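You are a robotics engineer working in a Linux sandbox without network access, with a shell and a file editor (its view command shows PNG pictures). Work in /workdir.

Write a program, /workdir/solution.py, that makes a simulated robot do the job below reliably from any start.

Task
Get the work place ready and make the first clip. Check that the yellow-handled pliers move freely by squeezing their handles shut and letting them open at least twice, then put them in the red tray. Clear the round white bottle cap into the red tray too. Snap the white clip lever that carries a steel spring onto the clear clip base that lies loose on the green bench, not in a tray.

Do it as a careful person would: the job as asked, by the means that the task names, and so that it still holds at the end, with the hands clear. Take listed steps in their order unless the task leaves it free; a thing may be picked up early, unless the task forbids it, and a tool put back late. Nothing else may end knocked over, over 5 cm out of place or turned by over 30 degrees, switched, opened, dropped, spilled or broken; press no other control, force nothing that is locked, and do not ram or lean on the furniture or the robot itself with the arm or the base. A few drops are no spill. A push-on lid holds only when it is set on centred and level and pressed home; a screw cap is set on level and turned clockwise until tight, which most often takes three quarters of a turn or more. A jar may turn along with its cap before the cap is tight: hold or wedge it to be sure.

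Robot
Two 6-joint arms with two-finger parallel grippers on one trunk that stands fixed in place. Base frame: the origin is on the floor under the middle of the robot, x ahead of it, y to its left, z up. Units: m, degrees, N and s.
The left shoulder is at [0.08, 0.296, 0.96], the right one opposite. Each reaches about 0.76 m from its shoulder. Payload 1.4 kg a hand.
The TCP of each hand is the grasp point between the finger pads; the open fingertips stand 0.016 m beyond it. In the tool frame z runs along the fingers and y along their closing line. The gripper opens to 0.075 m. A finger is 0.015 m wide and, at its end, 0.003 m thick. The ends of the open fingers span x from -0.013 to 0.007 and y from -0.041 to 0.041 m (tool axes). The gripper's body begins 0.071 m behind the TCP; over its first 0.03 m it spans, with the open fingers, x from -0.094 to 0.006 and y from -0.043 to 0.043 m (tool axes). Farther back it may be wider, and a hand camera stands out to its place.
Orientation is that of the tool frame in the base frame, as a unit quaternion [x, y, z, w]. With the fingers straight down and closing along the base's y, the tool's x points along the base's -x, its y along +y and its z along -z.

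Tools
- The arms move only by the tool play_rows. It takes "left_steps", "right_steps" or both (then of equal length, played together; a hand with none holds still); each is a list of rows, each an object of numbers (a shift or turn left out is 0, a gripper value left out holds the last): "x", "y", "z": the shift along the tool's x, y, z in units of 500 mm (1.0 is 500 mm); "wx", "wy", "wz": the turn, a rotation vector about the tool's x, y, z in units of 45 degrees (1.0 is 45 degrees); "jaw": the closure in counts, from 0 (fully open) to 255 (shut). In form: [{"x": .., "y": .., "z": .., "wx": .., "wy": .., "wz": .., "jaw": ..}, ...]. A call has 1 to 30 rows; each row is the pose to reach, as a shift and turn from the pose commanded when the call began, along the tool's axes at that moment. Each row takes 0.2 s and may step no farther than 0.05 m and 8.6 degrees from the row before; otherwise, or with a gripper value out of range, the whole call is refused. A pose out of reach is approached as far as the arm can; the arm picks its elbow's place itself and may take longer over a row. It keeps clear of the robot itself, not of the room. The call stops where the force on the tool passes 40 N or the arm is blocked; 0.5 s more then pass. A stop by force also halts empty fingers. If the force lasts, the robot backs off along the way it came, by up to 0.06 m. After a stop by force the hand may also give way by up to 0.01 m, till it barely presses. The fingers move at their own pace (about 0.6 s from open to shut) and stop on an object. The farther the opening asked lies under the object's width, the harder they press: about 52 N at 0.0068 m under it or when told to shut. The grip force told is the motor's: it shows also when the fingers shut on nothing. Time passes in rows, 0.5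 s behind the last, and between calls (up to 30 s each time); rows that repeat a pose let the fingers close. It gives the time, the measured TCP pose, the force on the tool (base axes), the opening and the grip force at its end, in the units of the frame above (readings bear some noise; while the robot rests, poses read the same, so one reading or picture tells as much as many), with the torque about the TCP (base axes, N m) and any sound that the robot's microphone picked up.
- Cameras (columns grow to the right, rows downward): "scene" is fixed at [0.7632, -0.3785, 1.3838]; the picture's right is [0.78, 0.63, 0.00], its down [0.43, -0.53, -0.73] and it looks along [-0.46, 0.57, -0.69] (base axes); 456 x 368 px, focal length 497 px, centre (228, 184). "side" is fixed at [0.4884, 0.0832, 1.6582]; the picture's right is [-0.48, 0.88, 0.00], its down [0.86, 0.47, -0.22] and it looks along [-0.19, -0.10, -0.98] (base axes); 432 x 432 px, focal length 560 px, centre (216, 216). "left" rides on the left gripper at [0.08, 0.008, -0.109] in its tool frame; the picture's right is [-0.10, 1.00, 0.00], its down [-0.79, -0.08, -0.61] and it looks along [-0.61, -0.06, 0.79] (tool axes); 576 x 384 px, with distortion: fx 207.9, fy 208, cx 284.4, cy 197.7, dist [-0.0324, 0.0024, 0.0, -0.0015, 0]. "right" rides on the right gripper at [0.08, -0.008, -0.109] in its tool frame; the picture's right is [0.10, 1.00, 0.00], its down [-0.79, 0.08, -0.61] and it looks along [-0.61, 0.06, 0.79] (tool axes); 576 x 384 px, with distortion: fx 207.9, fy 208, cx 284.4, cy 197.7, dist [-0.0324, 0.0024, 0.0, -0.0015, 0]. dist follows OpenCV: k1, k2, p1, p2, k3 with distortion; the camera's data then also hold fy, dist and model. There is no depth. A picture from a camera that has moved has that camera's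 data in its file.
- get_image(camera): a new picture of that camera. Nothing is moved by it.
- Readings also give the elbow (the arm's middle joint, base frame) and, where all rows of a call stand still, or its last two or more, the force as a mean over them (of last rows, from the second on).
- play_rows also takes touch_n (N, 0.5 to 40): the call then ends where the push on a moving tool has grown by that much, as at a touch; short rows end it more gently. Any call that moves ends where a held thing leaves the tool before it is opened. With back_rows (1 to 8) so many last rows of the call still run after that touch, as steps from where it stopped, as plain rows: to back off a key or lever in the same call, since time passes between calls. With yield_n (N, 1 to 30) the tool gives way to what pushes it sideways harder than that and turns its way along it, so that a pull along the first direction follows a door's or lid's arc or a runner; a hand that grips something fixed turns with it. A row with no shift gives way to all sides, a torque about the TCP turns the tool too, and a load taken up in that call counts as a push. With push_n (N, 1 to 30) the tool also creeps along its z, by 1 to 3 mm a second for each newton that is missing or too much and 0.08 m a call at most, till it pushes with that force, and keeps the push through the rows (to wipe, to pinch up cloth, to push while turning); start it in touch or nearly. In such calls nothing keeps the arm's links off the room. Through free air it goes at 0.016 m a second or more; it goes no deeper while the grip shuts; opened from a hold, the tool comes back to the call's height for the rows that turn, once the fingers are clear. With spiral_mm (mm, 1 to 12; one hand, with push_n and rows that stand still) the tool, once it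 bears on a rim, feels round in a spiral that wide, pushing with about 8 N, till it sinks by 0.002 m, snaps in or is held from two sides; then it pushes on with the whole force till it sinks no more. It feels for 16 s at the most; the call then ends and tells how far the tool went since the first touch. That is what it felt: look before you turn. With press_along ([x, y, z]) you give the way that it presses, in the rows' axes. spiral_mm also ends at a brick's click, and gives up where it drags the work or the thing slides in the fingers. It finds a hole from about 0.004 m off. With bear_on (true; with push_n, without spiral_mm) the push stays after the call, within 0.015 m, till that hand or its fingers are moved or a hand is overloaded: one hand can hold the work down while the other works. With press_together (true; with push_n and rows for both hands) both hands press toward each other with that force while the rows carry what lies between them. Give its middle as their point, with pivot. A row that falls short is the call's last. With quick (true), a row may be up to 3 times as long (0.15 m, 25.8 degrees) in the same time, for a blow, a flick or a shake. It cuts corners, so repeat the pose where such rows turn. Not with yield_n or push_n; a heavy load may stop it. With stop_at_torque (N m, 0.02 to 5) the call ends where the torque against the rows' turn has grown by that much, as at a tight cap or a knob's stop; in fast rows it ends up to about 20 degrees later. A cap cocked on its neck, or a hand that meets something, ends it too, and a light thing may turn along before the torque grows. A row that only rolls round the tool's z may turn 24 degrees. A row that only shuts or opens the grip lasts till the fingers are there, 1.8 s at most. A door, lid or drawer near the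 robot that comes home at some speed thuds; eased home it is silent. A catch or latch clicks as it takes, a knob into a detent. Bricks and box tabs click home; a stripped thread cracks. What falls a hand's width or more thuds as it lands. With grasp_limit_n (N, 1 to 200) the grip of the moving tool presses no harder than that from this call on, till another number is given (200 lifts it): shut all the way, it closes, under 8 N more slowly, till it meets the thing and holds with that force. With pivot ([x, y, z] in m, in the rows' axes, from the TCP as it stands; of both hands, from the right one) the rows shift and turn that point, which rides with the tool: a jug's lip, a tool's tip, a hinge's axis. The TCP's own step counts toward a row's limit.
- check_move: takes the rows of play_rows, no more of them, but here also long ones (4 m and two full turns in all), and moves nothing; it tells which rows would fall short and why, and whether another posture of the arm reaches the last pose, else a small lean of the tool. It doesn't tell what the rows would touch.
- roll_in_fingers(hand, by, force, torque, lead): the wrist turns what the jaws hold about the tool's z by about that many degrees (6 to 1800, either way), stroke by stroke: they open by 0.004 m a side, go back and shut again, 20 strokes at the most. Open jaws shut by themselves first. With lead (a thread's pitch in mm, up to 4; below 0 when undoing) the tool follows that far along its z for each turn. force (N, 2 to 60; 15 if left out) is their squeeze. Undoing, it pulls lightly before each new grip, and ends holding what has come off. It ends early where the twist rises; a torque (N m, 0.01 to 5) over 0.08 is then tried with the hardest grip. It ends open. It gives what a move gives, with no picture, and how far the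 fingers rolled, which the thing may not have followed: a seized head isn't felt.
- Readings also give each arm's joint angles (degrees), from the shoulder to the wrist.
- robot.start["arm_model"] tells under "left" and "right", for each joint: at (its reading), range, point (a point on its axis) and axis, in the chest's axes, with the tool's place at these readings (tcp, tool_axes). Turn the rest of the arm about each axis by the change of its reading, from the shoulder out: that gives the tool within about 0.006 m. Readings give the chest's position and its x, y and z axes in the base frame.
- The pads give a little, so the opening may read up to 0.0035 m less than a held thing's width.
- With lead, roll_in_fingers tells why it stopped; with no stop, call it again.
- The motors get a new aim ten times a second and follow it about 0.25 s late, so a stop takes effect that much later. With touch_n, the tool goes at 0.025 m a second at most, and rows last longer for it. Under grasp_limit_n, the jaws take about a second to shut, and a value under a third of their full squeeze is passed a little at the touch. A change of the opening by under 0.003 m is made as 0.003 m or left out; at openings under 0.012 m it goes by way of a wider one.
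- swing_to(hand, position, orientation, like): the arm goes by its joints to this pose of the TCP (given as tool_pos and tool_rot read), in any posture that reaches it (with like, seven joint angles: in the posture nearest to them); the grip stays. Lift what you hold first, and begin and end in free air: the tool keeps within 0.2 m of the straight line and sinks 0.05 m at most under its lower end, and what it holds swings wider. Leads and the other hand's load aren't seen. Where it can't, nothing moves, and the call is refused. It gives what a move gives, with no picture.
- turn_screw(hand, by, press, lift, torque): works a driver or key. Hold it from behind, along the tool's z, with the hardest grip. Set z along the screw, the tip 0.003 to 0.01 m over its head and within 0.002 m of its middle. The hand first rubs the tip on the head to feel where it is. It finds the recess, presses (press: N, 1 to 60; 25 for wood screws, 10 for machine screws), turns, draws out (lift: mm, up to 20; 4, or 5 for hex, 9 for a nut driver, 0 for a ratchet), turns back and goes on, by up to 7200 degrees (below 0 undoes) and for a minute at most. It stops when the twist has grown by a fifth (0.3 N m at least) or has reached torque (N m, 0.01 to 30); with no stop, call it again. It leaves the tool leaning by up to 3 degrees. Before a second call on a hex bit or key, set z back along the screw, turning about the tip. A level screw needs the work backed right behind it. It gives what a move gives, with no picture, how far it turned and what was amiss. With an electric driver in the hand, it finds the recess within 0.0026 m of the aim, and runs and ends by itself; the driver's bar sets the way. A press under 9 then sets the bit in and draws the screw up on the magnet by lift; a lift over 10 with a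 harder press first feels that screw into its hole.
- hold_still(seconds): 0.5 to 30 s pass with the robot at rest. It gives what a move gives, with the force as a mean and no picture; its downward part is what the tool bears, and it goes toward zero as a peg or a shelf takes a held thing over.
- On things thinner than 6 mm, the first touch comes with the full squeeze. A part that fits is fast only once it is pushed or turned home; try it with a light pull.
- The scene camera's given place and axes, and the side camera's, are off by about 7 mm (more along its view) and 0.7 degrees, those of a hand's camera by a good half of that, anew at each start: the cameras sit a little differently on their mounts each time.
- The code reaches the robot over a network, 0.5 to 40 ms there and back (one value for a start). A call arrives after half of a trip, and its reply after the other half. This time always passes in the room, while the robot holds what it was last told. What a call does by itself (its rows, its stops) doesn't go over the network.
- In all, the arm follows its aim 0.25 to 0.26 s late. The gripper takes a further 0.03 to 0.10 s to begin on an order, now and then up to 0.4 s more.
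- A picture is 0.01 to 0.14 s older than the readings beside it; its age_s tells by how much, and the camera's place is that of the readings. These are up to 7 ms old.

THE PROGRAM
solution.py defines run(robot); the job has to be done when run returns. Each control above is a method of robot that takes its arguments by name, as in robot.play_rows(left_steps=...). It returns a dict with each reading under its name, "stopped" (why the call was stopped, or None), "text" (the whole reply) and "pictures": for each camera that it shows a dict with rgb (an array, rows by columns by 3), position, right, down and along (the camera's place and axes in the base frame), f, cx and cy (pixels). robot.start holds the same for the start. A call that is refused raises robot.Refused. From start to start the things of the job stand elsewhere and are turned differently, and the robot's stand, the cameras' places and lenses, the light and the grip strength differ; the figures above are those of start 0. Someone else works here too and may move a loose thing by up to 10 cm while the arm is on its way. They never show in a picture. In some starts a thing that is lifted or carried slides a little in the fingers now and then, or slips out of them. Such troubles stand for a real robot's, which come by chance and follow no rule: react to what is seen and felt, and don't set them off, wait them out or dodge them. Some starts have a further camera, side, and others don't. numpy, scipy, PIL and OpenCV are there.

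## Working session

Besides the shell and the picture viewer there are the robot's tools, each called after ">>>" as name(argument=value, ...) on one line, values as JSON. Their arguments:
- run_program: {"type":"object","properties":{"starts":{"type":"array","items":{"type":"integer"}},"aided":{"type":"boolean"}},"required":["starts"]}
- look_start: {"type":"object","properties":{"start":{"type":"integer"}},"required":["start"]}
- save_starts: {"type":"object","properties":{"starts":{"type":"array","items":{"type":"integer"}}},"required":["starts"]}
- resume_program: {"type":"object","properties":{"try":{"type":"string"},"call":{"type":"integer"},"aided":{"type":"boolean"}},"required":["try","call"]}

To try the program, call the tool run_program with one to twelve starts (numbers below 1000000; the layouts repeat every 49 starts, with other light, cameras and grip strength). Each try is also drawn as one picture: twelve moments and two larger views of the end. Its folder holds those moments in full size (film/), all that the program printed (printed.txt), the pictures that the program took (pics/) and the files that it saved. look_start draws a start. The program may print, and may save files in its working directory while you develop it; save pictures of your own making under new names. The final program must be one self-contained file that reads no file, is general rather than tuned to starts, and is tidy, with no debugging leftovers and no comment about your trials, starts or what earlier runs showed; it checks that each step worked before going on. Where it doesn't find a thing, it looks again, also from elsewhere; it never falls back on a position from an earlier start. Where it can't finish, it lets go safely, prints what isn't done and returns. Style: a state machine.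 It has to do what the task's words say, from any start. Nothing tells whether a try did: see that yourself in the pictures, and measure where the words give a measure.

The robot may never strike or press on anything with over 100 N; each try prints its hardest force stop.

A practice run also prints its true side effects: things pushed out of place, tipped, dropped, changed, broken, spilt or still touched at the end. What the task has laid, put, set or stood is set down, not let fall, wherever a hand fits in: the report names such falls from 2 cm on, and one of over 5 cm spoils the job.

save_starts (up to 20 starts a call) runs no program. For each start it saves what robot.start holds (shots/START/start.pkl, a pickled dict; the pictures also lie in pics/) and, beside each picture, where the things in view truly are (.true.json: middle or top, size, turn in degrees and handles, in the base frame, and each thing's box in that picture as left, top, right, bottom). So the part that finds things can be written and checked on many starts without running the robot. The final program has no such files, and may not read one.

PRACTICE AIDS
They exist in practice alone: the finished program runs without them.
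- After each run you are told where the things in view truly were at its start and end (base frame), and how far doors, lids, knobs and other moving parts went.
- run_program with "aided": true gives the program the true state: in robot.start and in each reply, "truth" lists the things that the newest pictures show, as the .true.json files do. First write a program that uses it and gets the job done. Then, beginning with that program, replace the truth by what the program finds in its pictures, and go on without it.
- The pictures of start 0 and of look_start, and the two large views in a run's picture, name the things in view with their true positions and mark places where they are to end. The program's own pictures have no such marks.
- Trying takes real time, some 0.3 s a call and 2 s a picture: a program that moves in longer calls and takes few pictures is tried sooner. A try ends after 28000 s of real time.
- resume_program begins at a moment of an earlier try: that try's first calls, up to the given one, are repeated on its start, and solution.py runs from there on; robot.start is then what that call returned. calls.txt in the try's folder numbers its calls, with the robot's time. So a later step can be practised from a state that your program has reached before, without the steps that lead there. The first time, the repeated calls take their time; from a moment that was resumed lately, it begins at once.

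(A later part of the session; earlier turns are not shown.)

>>> run_program(starts=[1029,1030,1031,1032,1033,1034,1035,1036,1037,1038,1039,1040])

```text
start 1029: the program ran to its end; ended at 349 s after 285 calls; force stops 0; side effects: none; picture: runs/056_start1029/film.png
truly, at the start (base frame, m): pliers handle middle [0.382, 0.122, 0.755], turned to -0.0 degrees (shut 0.0, open 18.0); long-nose pliers middle [0.407, 0.129, 0.755], turned 118.0 degrees; reject tray top [0.499, -0.074, 0.754], turned -147.0 degrees; white bottle cap middle [0.564, 0.049, 0.755], turned 147.0 degrees; clear clip base middle [0.523, 0.104, 0.753], turned 178.0 degrees; sprung white clip lever middle [0.486, 0.161, 0.754], turned -135.0 degrees; red reject tray middle [0.499, -0.074, 0.764], turned -147.0 degrees; press lever middle [0.347, 0.531, 0.911], turned to -0.0 degrees (shut 0.0, open 42.0); small blue basket middle [0.619, 0.371, 0.801], turned 151.0 degrees; spring press middle [0.352, 0.536, 0.789], turned 135.0 degrees; clip thumb lever middle [0.672, 0.073, 0.758], turned to -0.0 degrees (shut 0.0, open 8.0)
truly, at the end (base frame, m): pliers handle middle [0.503, -0.046, 0.773], turned to -0.0 degrees (shut 0.0, open 18.0); long-nose pliers middle [0.509, -0.071, 0.771], turned 27.0 degrees; reject tray top [0.499, -0.075, 0.754], turned -147.0 degrees; white bottle cap middle [0.495, -0.104, 0.759], turned 129.0 degrees; clear clip base middle [0.454, 0.098, 0.753], turned 58.0 degrees; press lever middle [0.347, 0.531, 0.911], turned to -0.0 degrees (shut 0.0, open 42.0); spring press middle [0.352, 0.536, 0.789], turned 135.0 degrees; small blue basket middle [0.619, 0.371, 0.801], turned 151.0 degrees; sprung white clip lever middle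 [0.453, 0.096, 0.754], turned 59.0 degrees; steel clip spring middle [0.45, 0.091, 0.754], turned 59.0 degrees
truly, parts that move: pliers handle turns from 0 (shut) to 18 (open) degrees: -0 at the start, -0 to 18.5 on the way, -0 at the end; press lever turns from 0 (shut) to 42 (open) degrees: -0 at the start, -0 to -0 on the way, -0 at the end; clip thumb lever turns from 0 (shut) to 8 (open) degrees: -0 at the start, -0 to -0 on the way, -0 at the end; clip thumb lever turns from 0 (shut) to 8 (open) degrees: -0 at the start, -0 to -0 on the way, -0 at the end; clip thumb lever turns from 0 (shut) to 8 (open) degrees: -0 at the start, -0 to -0 on the way, -0 at the end; clip thumb lever turns from 0 (shut) to 8 (open) degrees: -0 at the start, -0 to -0 on the way, -0 at the end; clip thumb lever turns from 0 (shut) to 8 (open) degrees: -0 at the start, -0 to -0 on the way, -0 at the end; clip thumb lever turns from 0 (shut) to 8 (open) degrees: -0 at the start, -0 to -0 on the way, -0 at the end
Setback in checking the pliers: no pliers at the expected place
The job is done.

start 1030: the program ran to its end; ended at 462 s after 508 calls; force stops 0; side effects: none; picture: runs/056_start1030/film.png
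truly, at the start (base frame, m): pliers handle middle [0.349, 0.154, 0.755], turned to -0.0 degrees (shut 0.0, open 18.0); long-nose pliers middle [0.332, 0.173, 0.755], turned -125.0 degrees; reject tray top [0.455, -0.076, 0.754], turned -132.0 degrees; white bottle cap middle [0.588, -0.065, 0.755], turned -30.0 degrees; clear clip base middle [0.544, 0.105, 0.753], turned -119.0 degrees; sprung white clip lever middle [0.451, 0.197, 0.754], turned -135.0 degrees; red reject tray middle [0.455, -0.076, 0.764], turned -132.0 degrees; press lever middle [0.312, 0.567, 0.911], turned to -0.0 degrees (shut 0.0, open 42.0); clip thumb lever middle [0.637, 0.109, 0.758], turned to -0.0 degrees (shut 0.0, open 8.0); small blue basket middle [0.583, 0.407, 0.801], turned 151.0 degrees
truly, at the end (base frame, m): pliers handle middle [0.446, -0.087, 0.772], turned to -0.0 degrees (shut 0.0, open 18.0); long-nose pliers middle [0.427, -0.07, 0.772], turned -115.0 degrees; reject tray top [0.455, -0.076, 0.754], turned -132.0 degrees; white bottle cap middle [0.484, -0.067, 0.759], turned -65.0 degrees; clear clip base middle [0.447, 0.103, 0.753], turned 120.0 degrees; press lever middle [0.312, 0.567, 0.911], turned to -0.0 degrees (shut 0.0, open 42.0); small blue basket middle [0.583, 0.407, 0.801], turned 151.0 degrees; sprung white clip lever middle [0.448, 0.1, 0.754], turned 121.0 degrees; steel clip spring middle [0.451, 0.096, 0.754], turned 121.0 degrees
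truly, parts that move: pliers handle turns from 0 (shut) to 18 (open) degrees: -0 at the start, -0 to 18.5 on the way, -0 at the end; press lever turns from 0 (shut) to 42 (open) degrees: -0 at the start, -0 to -0 on the way, -0 at the end; clip thumb lever turns from 0 (shut) to 8 (open) degrees: -0 at the start, -0 to -0 on the way, -0 at the end; clip thumb lever turns from 0 (shut) to 8 (open) degrees: -0 at the start, -0 to -0 on the way, -0 at the end; clip thumb lever turns from 0 (shut) to 8 (open) degrees: -0 at the start, -0 to -0 on the way, -0 at the end; clip thumb lever turns from 0 (shut) to 8 (open) degrees: -0 at the start, -0 to -0 on the way, -0 at the end; clip thumb lever turns from 0 (shut) to 8 (open) degrees: -0 at the start, -0 to -0 on the way, -0 at the end; clip thumb lever turns from 0 (shut) to 8 (open) degrees: -0 at the start, -0 to -0 on the way, -0 at the end
The job is done.

start 1031: the program ran to its end; ended at 327 s after 265 calls; force stops 0; side effects: none; picture: runs/056_start1031/film.png
truly, at the start (base frame, m): pliers handle middle [0.407, 0.048, 0.755], turned to -0.0 degrees (shut 0.0, open 18.0); long-nose pliers middle [0.401, 0.023, 0.755], turned 0.0 degrees; reject tray top [0.457, -0.128, 0.754], turned 126.0 degrees; white bottle cap middle [0.607, -0.081, 0.755], turned -144.0 degrees; clear clip base middle [0.474, -0.031, 0.753], turned 133.0 degrees; red reject tray middle [0.457, -0.128, 0.764], turned 126.0 degrees; sprung white clip lever middle [0.451, 0.126, 0.754], turned -135.0 degrees; press lever middle [0.312, 0.496, 0.911], turned to -0.0 degrees (shut 0.0, open 42.0); small blue basket middle [0.583, 0.336, 0.801], turned 151.0 degrees; clip thumb lever middle [0.637,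 0.038, 0.758], turned to -0.0 degrees (shut 0.0, open 8.0); finished spring clip middle [0.634, 0.037, 0.757], turned -159.0 degrees; spring press middle [0.316, 0.5, 0.789], turned 135.0 degrees; clip thumb lever middle [0.671, 0.004, 0.758], turned to -0.0 degrees (shut 0.0, open 8.0); clip thumb lever middle [0.701, -0.026, 0.758], turned to -0.0 degrees (shut 0.0, open 8.0)
truly, at the end (base frame, m): pliers handle middle [0.479, -0.132, 0.773], turned to -0.0 degrees (shut 0.0, open 18.0); long-nose pliers middle [0.454, -0.135, 0.77], turned -72.0 degrees; reject tray top [0.455, -0.127, 0.754], turned 124.0 degrees; white bottle cap middle [0.433, -0.114, 0.759], turned -108.0 degrees; clear clip base middle [0.396, 0.026, 0.753], turned 61.0 degrees; press lever middle [0.312, 0.496, 0.911], turned to -0.0 degrees (shut 0.0, open 42.0); small blue basket middle [0.583, 0.336, 0.801], turned 151.0 degrees; spring press middle [0.316, 0.5, 0.789], turned 135.0 degrees; red reject tray middle [0.455, -0.127, 0.764], turned 124.0 degrees
truly, parts that move: pliers handle turns from 0 (shut) to 18 (open) degrees: -0 at the start, -0 to 18.5 on the way, -0 at the end; press lever turns from 0 (shut) to 42 (open) degrees: -0 at the start, -0 to -0 on the way, -0 at the end; clip thumb lever turns from 0 (shut) to 8 (open) degrees: -0 at the start, -0 to -0 on the way, -0 at the end; clip thumb lever turns from 0 (shut) to 8 (open) degrees: -0 at the start, -0 to -0 on the way, -0 at the end; clip thumb lever turns from 0 (shut) to 8 (open) degrees: -0 at the start, -0 to -0 on the way, -0 at the end; clip thumb lever turns from 0 (shut) to 8 (open) degrees: -0 at the start, -0 to -0 on the way, -0 at the end; clip thumb lever turns from 0 (shut) to 8 (open)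 degrees: -0 at the start, -0 to -0 on the way, -0 at the end; clip thumb lever turns from 0 (shut) to 8 (open) degrees: -0 at the start, -0 to -0 on the way, -0 at the end
The job is done.

start 1032: the program ran to its end; ended at 263 s after 207 calls; force stops 0; side effects: none; picture: runs/056_start1032/film.png
truly, at the start (base frame, m): pliers handle middle [0.347, 0.143, 0.755], turned to -0.0 degrees (shut 0.0, open 18.0); long-nose pliers middle [0.325, 0.157, 0.755], turned -109.0 degrees; reject tray top [0.491, -0.026, 0.754], turned -140.0 degrees; white bottle cap middle [0.576, -0.099, 0.755], turned -50.0 degrees; clear clip base middle [0.419, 0.057, 0.753], turned 157.0 degrees; sprung white clip lever middle [0.416, 0.161, 0.754], turned -135.0 degrees; small blue basket middle [0.548, 0.371, 0.801], turned 151.0 degrees; press lever middle [0.277, 0.531, 0.911], turned to -0.0 degrees (shut 0.0, open 42.0); red reject tray middle [0.491, -0.026, 0.764], turned -140.0 degrees; clip thumb lever middle [0.601, 0.073, 0.758], turned to -0.0 degrees (shut 0.0, open 8.0); clip thumb lever middle [0.638, 0.107, 0.758], turned to -0.0 degrees (shut 0.0, open 8.0); spring press middle [0.281, 0.536, 0.789], turned 135.0 degrees; clip thumb lever middle [0.635, 0.039, 0.758], turned to -0.0 degrees (shut 0.0, open 8.0); yellow parts tray middle [0.653, 0.059, 0.759], turned 135.0 degrees; clip thumb lever middle [0.67, 0.075, 0.758], turned to -0.0 degrees (shut 0.0, open 8.0); blue parts bin middle [0.733, 0.207, 0.783], turned 131.0 degrees
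truly, at the end (base frame, m): pliers handle middle [0.484, -0.037, 0.771], turned to -0.0 degrees (shut 0.0, open 18.0); long-nose pliers middle [0.467, -0.018, 0.772], turned -122.0 degrees; reject tray top [0.492, -0.026, 0.754], turned -140.0 degrees; white bottle cap middle [0.526, -0.024, 0.759], turned -87.0 degrees; clear clip base middle [0.417, 0.058, 0.753], turned 157.0 degrees; press lever middle [0.277, 0.531, 0.911], turned to -0.0 degrees (shut 0.0, open 42.0); small blue basket middle [0.548, 0.371, 0.801], turned 151.0 degrees; spring press middle [0.281, 0.536, 0.789], turned 135.0 degrees
truly, parts that move: pliers handle turns from 0 (shut) to 18 (open) degrees: -0 at the start, -0 to 18.5 on the way, -0 at the end; press lever turns from 0 (shut) to 42 (open) degrees: -0 at the start, -0 to -0 on the way, -0 at the end; clip thumb lever turns from 0 (shut) to 8 (open) degrees: -0 at the start, -0 to -0 on the way, -0 at the end; clip thumb lever turns from 0 (shut) to 8 (open) degrees: -0 at the start, -0 to -0 on the way, -0 at the end; clip thumb lever turns from 0 (shut) to 8 (open) degrees: -0 at the start, -0 to -0 on the way, -0 at the end; clip thumb lever turns from 0 (shut) to 8 (open) degrees: -0 at the start, -0 to -0 on the way, -0 at the end; clip thumb lever turns from 0 (shut) to 8 (open) degrees: -0 at the start, -0 to -0 on the way, -0 at the end; clip thumb lever turns from 0 (shut) to 8 (open) degrees: -0 at the start, -0 to -0 on the way, -0 at the end
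The job is done.

start 1033: the program ran to its end; ended at 510 s after 554 calls; force stops 0; side effects: none; picture: runs/056_start1033/film.png
truly, at the start (base frame, m): pliers handle middle [0.395, 0.034, 0.755], turned to -0.0 degrees (shut 0.0, open 18.0); long-nose pliers middle [0.404, 0.058, 0.755], turned 172.0 degrees; reject tray top [0.507, -0.107, 0.754], turned -14.0 degrees; white bottle cap middle [0.54, 0.039, 0.755], turned -61.0 degrees; clear clip base middle [0.642, 0.005, 0.753], turned 54.0 degrees; red reject tray middle [0.507, -0.107, 0.764], turned -14.0 degrees; sprung white clip lever middle [0.486, 0.161, 0.754], turned -135.0 degrees; press lever middle [0.347, 0.531, 0.911], turned to -0.0 degrees (shut 0.0, open 42.0)
truly, at the end (base frame, m): pliers handle middle [0.481, -0.121, 0.774], turned to -0.0 degrees (shut 0.0, open 18.0); long-nose pliers middle [0.497, -0.102, 0.771], turned 153.0 degrees; reject tray top [0.507, -0.107, 0.754], turned -14.0 degrees; white bottle cap middle [0.539, -0.094, 0.759], turned -101.0 degrees; clear clip base middle [0.462, 0.099, 0.753], turned 67.0 degrees; press lever middle [0.347, 0.531, 0.911], turned to -0.0 degrees (shut 0.0, open 42.0); spring press middle [0.352, 0.536, 0.789], turned 135.0 degrees; small blue basket middle [0.619, 0.371, 0.801], turned 151.0 degrees
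truly, parts that move: pliers handle turns from 0 (shut) to 18 (open) degrees: -0 at the start, -0 to 18.5 on the way, -0 at the end; press lever turns from 0 (shut) to 42 (open) degrees: -0 at the start, -0 to -0 on the way, -0 at the end; clip thumb lever turns from 0 (shut) to 8 (open) degrees: -0 at the start, -0 to -0 on the way, -0 at the end; clip thumb lever turns from 0 (shut) to 8 (open) degrees: -0 at the start, -0 to -0 on the way, -0 at the end; clip thumb lever turns from 0 (shut) to 8 (open) degrees: -0 at the start, -0 to -0 on the way, -0 at the end; clip thumb lever turns from 0 (shut) to 8 (open) degrees: -0 at the start, -0 to -0 on the way, -0 at the end; clip thumb lever turns from 0 (shut) to 8 (open) degrees: -0 at the start, -0 to -0 on the way, -0 at the end; clip thumb lever turns from 0 (shut) to 8 (open) degrees: -0 at the start, -0 to -0 on the way, -0 at the end
The job is done.

start 1034: the program ran to its end; ended at 526 s after 503 calls; force stops 0; side effects: none; picture: runs/056_start1034/film.png
truly, at the start (base frame, m): pliers handle middle [0.43, -0.075, 0.755], turned to -0.0 degrees (shut 0.0, open 18.0); long-nose pliers middle [0.404, -0.078, 0.755], turned -71.0 degrees; reject tray top [0.595, -0.167, 0.754], turned 57.0 degrees; white bottle cap middle [0.644, -0.08, 0.755], turned -136.0 degrees; clear clip base middle [0.385, 0.147, 0.753], turned 89.0 degrees; sprung white clip lever middle [0.451, 0.126, 0.754], turned -135.0 degrees; press lever middle [0.312, 0.496, 0.911], turned to -0.0 degrees (shut 0.0, open 42.0); small blue basket middle [0.583, 0.336, 0.801], turned 151.0 degrees; clip thumb lever middle [0.637, 0.038, 0.758], turned to -0.0 degrees (shut 0.0, open 8.0); finished spring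 clip middle [0.634, 0.037, 0.757], turned -159.0 degrees; red reject tray middle [0.595, -0.167, 0.764], turned 57.0 degrees; clip thumb lever middle [0.673, 0.072, 0.758], turned to -0.0 degrees (shut 0.0, open 8.0); finished spring clip middle [0.671, 0.07, 0.757], turned -132.0 degrees; spring press middle [0.316, 0.5, 0.789], turned 135.0 degrees; clip thumb lever middle [0.671, 0.004, 0.758], turned to -0.0 degrees (shut 0.0, open 8.0); finished spring clip middle [0.669, 0.002, 0.757], turned -127.0 degrees
truly, at the end (base frame, m): pliers handle middle [0.592, -0.18, 0.772], turned to -0.0 degrees (shut 0.0, open 18.0); long-nose pliers middle [0.571, -0.165, 0.772], turned -112.0 degrees; reject tray top [0.596, -0.167, 0.754], turned 57.0 degrees; white bottle cap middle [0.719, -0.113, 0.755], turned -147.0 degrees; clear clip base middle [0.379, 0.15, 0.753], turned 149.0 degrees; press lever middle [0.312, 0.496, 0.911], turned to -0.0 degrees (shut 0.0, open 42.0); sprung white clip lever middle [0.382, 0.149, 0.754], turned 150.0 degrees; steel clip spring middle [0.386, 0.146, 0.754], turned 150.0 degrees; spring press middle [0.316, 0.5, 0.789], turned 135.0 degrees; small blue basket middle [0.583, 0.336, 0.801], turned 151.0 degrees
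truly, parts that move: pliers handle turns from 0 (shut) to 18 (open) degrees: -0 at the start, -0 to 18.5 on the way, -0 at the end; press lever turns from 0 (shut) to 42 (open) degrees: -0 at the start, -0 to -0 on the way, -0 at the end; clip thumb lever turns from 0 (shut) to 8 (open) degrees: -0 at the start, -0 to -0 on the way, -0 at the end; clip thumb lever turns from 0 (shut) to 8 (open) degrees: -0 at the start, -0 to -0 on the way, -0 at the end; clip thumb lever turns from 0 (shut) to 8 (open) degrees: -0 at the start, -0 to -0 on the way, -0 at the end; clip thumb lever turns from 0 (shut) to 8 (open) degrees: -0 at the start, -0 to -0 on the way, -0 at the end; clip thumb lever turns from 0 (shut) to 8 (open) degrees: -0 at the start, -0 to -0 on the way, -0 at the end; clip thumb lever turns from 0 (shut) to 8 (open) degrees: -0 at the start, -0 to -0 on the way, -0 at the end
Setback in putting the cap in the tray: no cap at the expected place
Setback in putting the cap in the tray: the cap cannot be reached
Setback in putting the cap in the tray: the cap cannot be reached
Setback in putting the cap in the tray: the cap cannot be reached
Setback in putting the cap in the tray: the cap cannot be reached
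Setback in putting the cap in the tray: the cap cannot be reached
Setback in putting the cap in the tray: the cap cannot be reached
Not done: putting the cap in the tray

start 1035: the program ran to its end; ended at 438 s after 286 calls; force stops 0; side effects: none; picture: runs/056_start1035/film.png
truly, at the start (base frame, m): pliers handle middle [0.44, -0.047, 0.755], turned to -0.0 degrees (shut 0.0, open 18.0); long-nose pliers middle [0.425, -0.026, 0.755], turned -131.0 degrees; reject tray top [0.564, -0.206, 0.754], turned 151.0 degrees; white bottle cap middle [0.596, -0.091, 0.755], turned -43.0 degrees; clear clip base middle [0.511, 0.016, 0.753], turned 58.0 degrees; sprung white clip lever middle [0.416, 0.09, 0.754], turned -135.0 degrees; red reject tray middle [0.564, -0.206, 0.764], turned 151.0 degrees; small blue basket middle [0.548, 0.301, 0.801], turned 151.0 degrees; clip thumb lever middle [0.601, 0.003, 0.758], turned to -0.0 degrees (shut 0.0, open 8.0); finished spring clip middle [0.599, 0.001, 0.757], turned -159.0 degrees; clip thumb lever middle [0.638, 0.036, 0.758], turned to -0.0 degrees (shut 0.0, open 8.0); finished spring clip middle [0.636, 0.034, 0.757], turned -132.0 degrees; clip thumb lever middle [0.635, -0.031, 0.758], turned to -0.0 degrees (shut 0.0, open 8.0); yellow parts tray middle [0.653, -0.012, 0.759], turned 135.0 degrees; spring press middle [0.281, 0.465, 0.789], turned 135.0 degrees; clip thumb lever middle [0.67, 0.004, 0.758], turned to -0.0 degrees (shut 0.0, open 8.0)
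truly, at the end (base frame, m): pliers handle middle [0.536, -0.218, 0.77], turned to -0.0 degrees (shut 0.0, open 18.0); long-nose pliers middle [0.552, -0.198, 0.772], turned 157.0 degrees; reject tray top [0.548, -0.221, 0.754], turned 136.0 degrees; white bottle cap middle [0.554, -0.247, 0.759], turned -118.0 degrees; clear clip base middle [0.511, 0.016, 0.753], turned 58.0 degrees; press lever middle [0.277, 0.461, 0.911], turned to -0.0 degrees (shut 0.0, open 42.0); small blue basket middle [0.548, 0.301, 0.801], turned 151.0 degrees; spring press middle [0.281, 0.465, 0.789], turned 135.0 degrees; red reject tray middle [0.548, -0.221, 0.764], turned 136.0 degrees
truly, parts that move: pliers handle turns from 0 (shut) to 18 (open) degrees: -0 at the start, -0 to 18.5 on the way, -0 at the end; clip thumb lever turns from 0 (shut) to 8 (open) degrees: -0 at the start, -0 to -0 on the way, -0 at the end; clip thumb lever turns from 0 (shut) to 8 (open) degrees: -0 at the start, -0 to -0 on the way, -0 at the end; clip thumb lever turns from 0 (shut) to 8 (open) degrees: -0 at the start, -0 to -0 on the way, -0 at the end; clip thumb lever turns from 0 (shut) to 8 (open) degrees: -0 at the start, -0 to -0 on the way, -0 at the end; clip thumb lever turns from 0 (shut) to 8 (open) degrees: -0 at the start, -0 to -0 on the way, -0 at the end; press lever turns from 0 (shut) to 42 (open) degrees: -0 at the start, -0 to -0 on the way, -0 at the end; clip thumb lever turns from 0 (shut) to 8 (open) degrees: -0 at the start, -0 to -0 on the way, -0 at the end
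Setback in putting the cap in the tray: right arm: a pose was out of reach
Setback in putting the cap in the tray: row 1 steps farther than a row can; nothing moved
Setback in putting the cap in the tray: no cap at the expected place
Setback in snapping the lever onto the base: row 1 steps farther than a row can; nothing moved
Setback in snapping the lever onto the base: row 1 steps farther than a row can; nothing moved
Setback in snapping the lever onto the base: row 1 steps farther than a row can; nothing moved
Setback in snapping the lever onto the base: row 1 steps farther than a row can; nothing moved
Setback in snapping the lever onto the base: row 1 steps farther than a row can; nothing moved
Setback in snapping the lever onto the base: row 1 steps farther than a row can; nothing moved
Setback in snapping the lever onto the base: row 1 steps farther than a row can; nothing moved
Not done: snapping the lever onto the base

start 1036: the program ran to its end; ended at 937 s after 1206 calls; force stops 0; side effects: none; picture: runs/056_start1036/film.png
truly, at the start (base frame, m): pliers handle middle [0.379, 0.03, 0.755], turned to -0.0 degrees (shut 0.0, open 18.0); long-nose pliers middle [0.359, 0.015, 0.755], turned -39.0 degrees; reject tray top [0.532, -0.086, 0.754], turned 78.0 degrees; white bottle cap middle [0.59, 0.049, 0.755], turned -42.0 degrees; clear clip base middle [0.471, 0.084, 0.753], turned -139.0 degrees; sprung white clip lever middle [0.486, 0.161, 0.754], turned -135.0 degrees; red reject tray middle [0.532, -0.086, 0.764], turned 78.0 degrees; press lever middle [0.347, 0.531, 0.911], turned to -0.0 degrees (shut 0.0, open 42.0); small blue basket middle [0.619, 0.371, 0.801], turned 151.0 degrees; clip thumb lever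 middle [0.672, 0.073, 0.758], turned to -0.0 degrees (shut 0.0, open 8.0); spring press middle [0.352, 0.536, 0.789], turned 135.0 degrees
truly, at the end (base frame, m): pliers handle middle [0.517, -0.064, 0.773], turned to -0.0 degrees (shut 0.0, open 18.0); long-nose pliers middle [0.536, -0.08, 0.77], turned 63.0 degrees; reject tray top [0.533, -0.085, 0.754], turned 78.0 degrees; white bottle cap middle [0.539, -0.114, 0.759], turned -139.0 degrees; clear clip base middle [0.434, 0.072, 0.753], turned 59.0 degrees; spring press middle [0.352, 0.536, 0.789], turned 135.0 degrees; small blue basket middle [0.619, 0.371, 0.801], turned 151.0 degrees
truly, parts that move: pliers handle turns from 0 (shut) to 18 (open) degrees: -0 at the start, -0 to 18.5 on the way, -0 at the end; press lever turns from 0 (shut) to 42 (open) degrees: -0 at the start, -0 to -0 on the way, -0 at the end; clip thumb lever turns from 0 (shut) to 8 (open) degrees: -0 at the start, -0 to -0 on the way, -0 at the end; clip thumb lever turns from 0 (shut) to 8 (open) degrees: -0 at the start, -0 to -0 on the way, -0 at the end; clip thumb lever turns from 0 (shut) to 8 (open) degrees: -0 at the start, -0 to -0 on the way, -0 at the end; clip thumb lever turns from 0 (shut) to 8 (open) degrees: -0 at the start, -0 to -0 on the way, -0 at the end; clip thumb lever turns from 0 (shut) to 8 (open) degrees: -0 at the start, -0 to -0 on the way, -0 at the end; clip thumb lever turns from 0 (shut) to 8 (open) degrees: -0 at the start, -0 to -0 on the way, -0 at the end
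Setback in snapping the lever onto the base: the posts did not enter the lever's notches
Setback in snapping the lever onto the base: the posts did not enter the lever's notches
The job is done.

start 1037: the program ran to its end; ended at 305 s after 231 calls; force stops 0; side effects: none; picture: runs/056_start1037/film.png
truly, at the start (base frame, m): pliers handle middle [0.386, 0.028, 0.755], turned to -0.0 degrees (shut 0.0, open 18.0); long-nose pliers middle [0.383, 0.054, 0.755], turned -159.0 degrees; reject tray top [0.499, -0.189, 0.754], turned 70.0 degrees; white bottle cap middle [0.566, -0.066, 0.755], turned -48.0 degrees; clear clip base middle [0.546, 0.038, 0.753], turned 155.0 degrees; sprung white clip lever middle [0.416, 0.161, 0.754], turned -135.0 degrees; red reject tray middle [0.499, -0.189, 0.764], turned 70.0 degrees; clip thumb lever middle [0.601, 0.073, 0.758], turned to -0.0 degrees (shut 0.0, open 8.0); clip thumb lever middle [0.638, 0.107, 0.758], turned to -0.0 degrees (shut 0.0, open 8.0); small blue basket middle [0.548, 0.371, 0.801], turned 151.0 degrees; clip thumb lever middle [0.635, 0.039, 0.758], turned to -0.0 degrees (shut 0.0, open 8.0); yellow parts tray middle [0.653, 0.059, 0.759], turned 135.0 degrees; clip thumb lever middle [0.67, 0.075, 0.758], turned to -0.0 degrees (shut 0.0, open 8.0); press lever middle [0.277, 0.531, 0.911], turned to -0.0 degrees (shut 0.0, open 42.0); clip thumb lever middle [0.666, 0.009, 0.758], turned to -0.0 degrees (shut 0.0, open 8.0); clip thumb lever middle [0.7, 0.045, 0.758], turned to -0.0 degrees (shut 0.0, open 8.0)
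truly, at the end (base frame, m): pliers handle middle [0.496, -0.204, 0.772], turned to -0.0 degrees (shut 0.0, open 18.0); long-nose pliers middle [0.472, -0.195, 0.772], turned -95.0 degrees; reject tray top [0.498, -0.188, 0.754], turned 71.0 degrees; white bottle cap middle [0.522, -0.17, 0.759], turned -28.0 degrees; clear clip base middle [0.448, 0.102, 0.753], turned 151.0 degrees; press lever middle [0.277, 0.531, 0.911], turned to -0.0 degrees (shut 0.0, open 42.0); small blue basket middle [0.548, 0.371, 0.801], turned 151.0 degrees; red reject tray middle [0.498, -0.188, 0.764], turned 71.0 degrees; spring press middle [0.281, 0.536, 0.789], turned 135.0 degrees; sprung white clip lever middle [0.45, 0.101, 0.754], turned 151.0 degrees
truly, parts that move: pliers handle turns from 0 (shut) to 18 (open) degrees: -0 at the start, -0 to 18.5 on the way, -0 at the end; clip thumb lever turns from 0 (shut) to 8 (open) degrees: -0 at the start, -0 to -0 on the way, -0 at the end; clip thumb lever turns from 0 (shut) to 8 (open) degrees: -0 at the start, -0 to -0 on the way, -0 at the end; clip thumb lever turns from 0 (shut) to 8 (open) degrees: -0 at the start, -0 to -0 on the way, -0 at the end; clip thumb lever turns from 0 (shut) to 8 (open) degrees: -0 at the start, -0 to -0 on the way, -0 at the end; press lever turns from 0 (shut) to 42 (open) degrees: -0 at the start, -0 to -0 on the way, -0 at the end; clip thumb lever turns from 0 (shut) to 8 (open) degrees: -0 at the start, -0 to -0 on the way, -0 at the end; clip thumb lever turns from 0 (shut) to 8 (open) degrees: -0 at the start, -0 to -0 on the way, -0 at the end
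Setback in checking the pliers: no pliers at the expected place
The job is done.

start 1038: the program ran to its end; ended at 492 s after 527 calls; force stops 0; side effects: none; picture: runs/056_start1038/film.png
truly, at the start (base frame, m): pliers handle middle [0.386, -0.004, 0.755], turned to -0.0 degrees (shut 0.0, open 18.0); long-nose pliers middle [0.411, -0.012, 0.755], turned 85.0 degrees; reject tray top [0.515, -0.115, 0.754], turned -48.0 degrees; white bottle cap middle [0.641, -0.088, 0.755], turned 46.0 degrees; clear clip base middle [0.502, 0.037, 0.753], turned -132.0 degrees; sprung white clip lever middle [0.451, 0.126, 0.754], turned -135.0 degrees; red reject tray middle [0.515, -0.115, 0.764], turned -48.0 degrees; press lever middle [0.312, 0.496, 0.911], turned to -0.0 degrees (shut 0.0, open 42.0); small blue basket middle [0.583, 0.336, 0.801], turned 151.0 degrees; clip thumb lever middle [0.637, 0.038, 0.758], turned to -0.0 degrees (shut 0.0, open 8.0); spring press middle [0.316, 0.5, 0.789], turned 135.0 degrees; clip thumb lever middle [0.673, 0.072, 0.758], turned to -0.0 degrees (shut 0.0, open 8.0); clip thumb lever middle [0.671, 0.004, 0.758], turned to -0.0 degrees (shut 0.0, open 8.0); yellow parts tray middle [0.688, 0.023, 0.759], turned 135.0 degrees
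truly, at the end (base frame, m): pliers handle middle [0.487, -0.116, 0.773], turned to -0.0 degrees (shut 0.0, open 18.0); long-nose pliers middle [0.511, -0.108, 0.77], turned 120.0 degrees; reject tray top [0.515, -0.114, 0.754], turned -48.0 degrees; white bottle cap middle [0.547, -0.121, 0.759], turned 27.0 degrees; clear clip base middle [0.437, 0.052, 0.753], turned -148.0 degrees; press lever middle [0.312, 0.496, 0.911], turned to -0.0 degrees (shut 0.0, open 42.0); small blue basket middle [0.583, 0.336, 0.801], turned 151.0 degrees; spring press middle [0.316, 0.5, 0.789], turned 135.0 degrees
truly, parts that move: pliers handle turns from 0 (shut) to 18 (open) degrees: -0 at the start, -0 to 18.5 on the way, -0 at the end; press lever turns from 0 (shut) to 42 (open) degrees: -0 at the start, -0 to -0 on the way, -0 at the end; clip thumb lever turns from 0 (shut) to 8 (open) degrees: -0 at the start, -0 to -0 on the way, -0 at the end; clip thumb lever turns from 0 (shut) to 8 (open) degrees: -0 at the start, -0 to -0 on the way, -0 at the end; clip thumb lever turns from 0 (shut) to 8 (open) degrees: -0 at the start, -0 to -0 on the way, -0 at the end; clip thumb lever turns from 0 (shut) to 8 (open) degrees: -0 at the start, -0 to -0 on the way, -0 at the end; clip thumb lever turns from 0 (shut) to 8 (open) degrees: -0 at the start, -0 to -0 on the way, -0 at the end; clip thumb lever turns from 0 (shut) to 8 (open) degrees: -0 at the start, -0 to -0 on the way, -0 at the end
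The job is done.

start 1039: the program ran to its end; ended at 334 s after 279 calls; force stops 0; side effects: none; picture: runs/056_start1039/film.png
truly, at the start (base frame, m): pliers handle middle [0.347, 0.058, 0.755], turned to -0.0 degrees (shut 0.0, open 18.0); long-nose pliers middle [0.364, 0.077, 0.755], turned 152.0 degrees; reject tray top [0.481, -0.088, 0.754], turned -48.0 degrees; white bottle cap middle [0.616, -0.063, 0.755], turned -118.0 degrees; clear clip base middle [0.492, 0.011, 0.753], turned -35.0 degrees; sprung white clip lever middle [0.451, 0.126, 0.754], turned -135.0 degrees; red reject tray middle [0.481, -0.088, 0.764], turned -48.0 degrees; press lever middle [0.312, 0.496, 0.911], turned to -0.0 degrees (shut 0.0, open 42.0); small blue basket middle [0.583, 0.336, 0.801], turned 151.0 degrees; spring press middle [0.316, 0.5, 0.789], turned 135.0 degrees; clip thumb lever middle [0.637, 0.038, 0.758], turned to -0.0 degrees (shut 0.0, open 8.0); clip thumb lever middle [0.673, 0.072, 0.758], turned to -0.0 degrees (shut 0.0, open 8.0); clip thumb lever middle [0.671, 0.004, 0.758], turned to -0.0 degrees (shut 0.0, open 8.0); clip thumb lever middle [0.701, -0.026, 0.758], turned to -0.0 degrees (shut 0.0, open 8.0); yellow parts tray middle [0.688, 0.023, 0.759], turned 135.0 degrees
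truly, at the end (base frame, m): pliers handle middle [0.451, -0.089, 0.773], turned to -0.0 degrees (shut 0.0, open 18.0); long-nose pliers middle [0.476, -0.082, 0.77], turned 119.0 degrees; reject tray top [0.481, -0.087, 0.754], turned -48.0 degrees; white bottle cap middle [0.51, -0.095, 0.759], turned -139.0 degrees; clear clip base middle [0.414, 0.052, 0.753], turned -119.0 degrees; press lever middle [0.312, 0.496, 0.911], turned to -0.0 degrees (shut 0.0, open 42.0); small blue basket middle [0.583, 0.336, 0.801], turned 151.0 degrees; spring press middle [0.316, 0.5, 0.789], turned 135.0 degrees
truly, parts that move: pliers handle turns from 0 (shut) to 18 (open) degrees: -0 at the start, -0 to 18.5 on the way, -0 at the end; press lever turns from 0 (shut) to 42 (open) degrees: -0 at the start, -0 to -0 on the way, -0 at the end; clip thumb lever turns from 0 (shut) to 8 (open) degrees: -0 at the start, -0 to -0 on the way, -0 at the end; clip thumb lever turns from 0 (shut) to 8 (open) degrees: -0 at the start, -0 to -0 on the way, -0 at the end; clip thumb lever turns from 0 (shut) to 8 (open) degrees: -0 at the start, -0 to -0 on the way, -0 at the end; clip thumb lever turns from 0 (shut) to 8 (open) degrees: -0 at the start, -0 to -0 on the way, -0 at the end; clip thumb lever turns from 0 (shut) to 8 (open) degrees: -0 at the start, -0 to -0 on the way, -0 at the end; clip thumb lever turns from 0 (shut) to 8 (open) degrees: -0 at the start, -0 to -0 on the way, -0 at the end
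Setback in checking the pliers: no pliers at the expected place
The job is done.

start 1040: the program ran to its end; ended at 268 s after 214 calls; force stops 0; side effects: none; picture: runs/056_start1040/film.png
truly, at the start (base frame, m): pliers handle middle [0.34, -0.046, 0.755], turned to -0.0 degrees (shut 0.0, open 18.0); long-nose pliers middle [0.34, -0.071, 0.755], turned 15.0 degrees; reject tray top [0.453, -0.167, 0.754], turned -141.0 degrees; white bottle cap middle [0.562, -0.114, 0.755], turned 66.0 degrees; clear clip base middle [0.385, 0.02, 0.753], turned -179.0 degrees; red reject tray middle [0.453, -0.167, 0.764], turned -141.0 degrees; sprung white clip lever middle [0.451, 0.055, 0.754], turned -135.0 degrees; press lever middle [0.312, 0.425, 0.911], turned to -0.0 degrees (shut 0.0, open 42.0); spring press middle [0.316, 0.43, 0.789], turned 135.0 degrees; small blue basket middle [0.583, 0.265, 0.801], turned 151.0 degrees; clip thumb lever middle [0.637, -0.033, 0.758], turned to -0.0 degrees (shut 0.0, open 8.0); clip thumb lever middle [0.671, -0.067, 0.758], turned to -0.0 degrees (shut 0.0, open 8.0)
truly, at the end (base frame, m): pliers handle middle [0.455, -0.141, 0.773], turned to -0.0 degrees (shut 0.0, open 18.0); long-nose pliers middle [0.462, -0.165, 0.77], turned 28.0 degrees; reject tray top [0.455, -0.167, 0.754], turned -140.0 degrees; white bottle cap middle [0.454, -0.188, 0.759], turned -154.0 degrees; clear clip base middle [0.383, 0.02, 0.753], turned -178.0 degrees; press lever middle [0.312, 0.425, 0.911], turned to -0.0 degrees (shut 0.0, open 42.0); spring press middle [0.316, 0.43, 0.789], turned 135.0 degrees; red reject tray middle [0.455, -0.167, 0.764], turned -140.0 degrees; small blue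 basket middle [0.583, 0.265, 0.801], turned 151.0 degrees
truly, parts that move: pliers handle turns from 0 (shut) to 18 (open) degrees: -0 at the start, -0 to 18.5 on the way, -0 at the end; press lever turns from 0 (shut) to 42 (open) degrees: -0 at the start, -0 to -0 on the way, -0 at the end; clip thumb lever turns from 0 (shut) to 8 (open) degrees: -0 at the start, -0 to -0 on the way, -0 at the end; clip thumb lever turns from 0 (shut) to 8 (open) degrees: -0 at the start, -0 to -0 on the way, -0 at the end; clip thumb lever turns from 0 (shut) to 8 (open) degrees: -0 at the start, -0 to -0 on the way, -0 at the end; clip thumb lever turns from 0 (shut) to 8 (open) degrees: -0 at the start, -0 to -0 on the way, -0 at the end; clip thumb lever turns from 0 (shut) to 8 (open) degrees: -0 at the start, -0 to -0 on the way, -0 at the end; clip thumb lever turns from 0 (shut) to 8 (open) degrees: -0 at the start, -0 to -0 on the way, -0 at the end
The job is done.
```

```bash
cd /workdir && cat src/e_arm.py && cut -c1-220 runs/056_start1035/calls.txt | tail -130 | head -130 | awk 'NR<=130' | cut -c1-160 | tail -5; wc -l runs/056_start1035/calls.txt
```

```text
# ---------------------------------------------------------------- moving an arm

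JOINT_RANGE = np.array([[-120, -80, 16, -87.5, -88, -118], [120, 118, 170, 87.5, 88, 118]])
FRICTION_LAG = np.array([0.25, 0.75, 0.45, 0.28, 0.35, 0.3])
STIFFNESS = np.radians([80, 80, 80, 10, 10, 10])
SHOULDER, FINE_JOINTS = 1, [1, 3, 4]
FINGERTIP = np.array([0.0, 0.0, TIP_Z])


def hand_at(tip, facing, lean=0.0, bank=0.0):
    """Tool pose with its fingertips at `tip` and its camera toward `facing`, leant that way and banked aside."""
    rot = turn(z=facing) @ turn(y=lean) @ turn(x=180 + bank)
    return Pose(np.asarray(tip) - rot @ FINGERTIP, rot)


def lowest_corner(tool, gap):
    corners = [(x * MM, side * (gap / 2 + 3 * MM), z * MM) for x, z in ((6, 17), (-5.9, 14.5)) for side in (1, -1)]
    return tool(corners)[:, 2].min()


def between(start, end, share):
    return Pose(start.pos + share * (end.pos - start.pos), turn(*share * turn_of(end.rot @ start.rot.T)) @ start.rot)


class Arm:
    """Moves one arm to true poses, allowing for its joints' errors and friction.

    `load` is the kind of thing in the fingers and `held` the pose of its shape in the tool's axes."""

    def __init__(self, hand, robot, estimate):
        self.hand, self.robot, self.estimate = hand, robot, estimate
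        self.load, self.held, self.heard = None, None, ""
        self.read(robot.start)
        self.command = self.joints

    def read(self, reply):
        self.joints = inverse(self.hand, read_pose(reply, self.hand))
        self.gap = reply[self.hand + "_finger_gap"]
        self.force = np.array(reply[self.hand + "_ft_force"])
        self.heard += " ".join(line for line in reply["text"].splitlines() if line.startswith("heard"))

    @property
    def tool(self):
        return self.estimate.tool(self.hand, self.joints)

    def play(self, path, gap=None, **options):
        """Run through joint commands, one to a row."""
        for first in range(0, len(path), 30):
            part, origin, rows = path[first:first + 30], forward(self.hand, self.command).inv(), []
            for joints in part:
                step = origin @ forward(self.hand, joints)
                values = map(float, [*step.pos / 0.5, *turn_of(step.rot) / 45])
                rows.append(dict(zip(("x", "y", "z", "wx", "wy", "wz"), values)))
                if gap is not None:
                    rows[-1]["jaw"] = int(round(255 * np.clip(1 - gap / FULL_GAP, 0, 1)))
            reply = self.robot.play_rows(**{self.hand + "_steps": rows}, **options)
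            self.read(reply)
            trouble = reply["stopped"] or ("out of reach" in reply["text"] and "a pose was out of reach")
            self.command = self.joints if trouble else part[-1]
            if self.load and (self.gap < 0.006 or "left the tool" in reply["text"]):
                trouble = f"the {self.load.name} slipped out of the fingers"
                self.load = None
            if trouble:
                raise Setback(f"{self.hand} arm: {trouble}")

    def follow(self, waypoints, pace=0.04, force=0.0, **options):
        """Pass through joint readings, each joint commanded ahead by its friction, bearing down with a force."""
        path, reached, command, lead = [], self.joints, self.command, self.lead_for(force, FINGERTIP)
        for joints in waypoints:
            goal = np.clip(joints + lead + FRICTION_LAG * np.tanh((joints - reached) / 0.1), *JOINT_RANGE)
            probes = [forward(self.hand, command + (goal - command) * share) for share in np.linspace(0, 1, 9)]
            count = int(8 * np.max(np.array([apart(a, b) for a, b in zip(probes, probes[1:])]) / [pace, 7.5])) + 1
            path += [command + (goal - command) * (row + 1) / count for row in range(count)]
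            reached, command = joints, goal
        self.play(path, **options)

    def line(self, start, end, spacing=0.02):
        count = int(np.max(np.array(apart(start, end)) / [spacing, 7])) + 1
        return [self.estimate.joints_for(self.hand, between(start, end, (row + 1) / count)) for row in range(count)]

    def glide(self, tool, spacing=0.02, **options):
        self.follow(self.line(self.tool, tool, spacing), **options)

    def slopes(self, point):
        """How far (m) a point of the tool moves for one degree of each joint."""
        here = self.tool(point)
        return np.array([self.estimate.tool(self.hand, self.joints + step)(point) - here
                         for step in 0.01 * np.eye(6)]) / 0.01

    def nudge(self, shift, point=FINGERTIP):
        """Move a point of the tool a little, in one row and by the joints that do it most exactly."""
        slopes = self.slopes(point)[FINE_JOINTS]
        steps = np.linalg.solve(slopes.T, shift)
        way = np.sign(steps) * (np.abs(steps) * np.linalg.norm(slopes, axis=1) > 0.12 * MM)
        slack = 0.55 * FRICTION_LAG[FINE_JOINTS] - way * (self.command - self.joints)[FINE_JOINTS]
        command = self.command.copy()
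        command[FINE_JOINTS] += way * (np.abs(steps) + np.maximum(slack, 0))
        self.play([command])
        if self.force[2] > 12:
            raise Setback("something holds the hand up")

    def settle(self, place, within, tries=12):
        """Nudge the fingertips till they are within (sideways, upward) of a place."""
        for _ in range(tries):
            miss = place - self.tool(FINGERTIP)
            if np.hypot(*miss[:2]) < within[0] and abs(miss[2]) < within[1]:
                return
            self.nudge(0.7 * miss * min(1.0, 0.008 / np.linalg.norm(miss)))

    def relax(self):
        """Command the joints to where they stand, so that none strains against its friction or against a load."""
        self.play([self.joints])

    def dip(self, depth):
        """Lower the hand (below 0: raise it) by the shoulder alone, which leaves the soft wrist as it is."""
        step = -depth / self.slopes(FINGERTIP)[SHOULDER, 2]
        command = self.command.copy()
        command[SHOULDER] = self.joints[SHOULDER] + step + np.sign(step) * FRICTION_LAG[SHOULDER]
        self.play([command])

    def lead_for(self, force, point):
        """How far each joint has to be commanded ahead for a point of the tool to bear down with a force (N)."""
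        return np.degrees(self.slopes(point)) @ (-force * UP) / STIFFNESS

    def press(self, force, point, start):
        """Bear down with a point of the tool, keeping the turn and the plumb line of the pose `start`."""
        sunk = start.raised(self.tool(point)[2] - start(point)[2])
        goal = self.estimate.joints_for(self.hand, sunk) + self.lead_for(force, point)
        self.play([self.command + (goal - self.command) * share for share in (0.35, 0.7, 1.0)])

    def lower_onto(self, height, beyond=0.014):
        """Sink till something holds the hand up; the fingertips are expected to stop near this height."""
        start = self.tool
        for aim in np.arange(height - 0.003, height - beyond - 0.001, -0.002):
            self.follow(self.line(self.tool, start.raised(aim - start(FINGERTIP)[2]), 0.004), pace=0.008)
            if self.tool(FINGERTIP)[2] - aim > 0.003 and self.force[2] > 3.5:
                return True
        return False

    def grip(self, gap, rows=2, **options):
        self.play([self.command] * rows, gap=gap, **options)
        return self.gap
274 430.1 s play_rows
275 431.4 s play_rows
276 433.1 s play_rows
277 434.6 s play_rows
278 437.5 s play_rows
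278 runs/056_start1035/calls.txt
```

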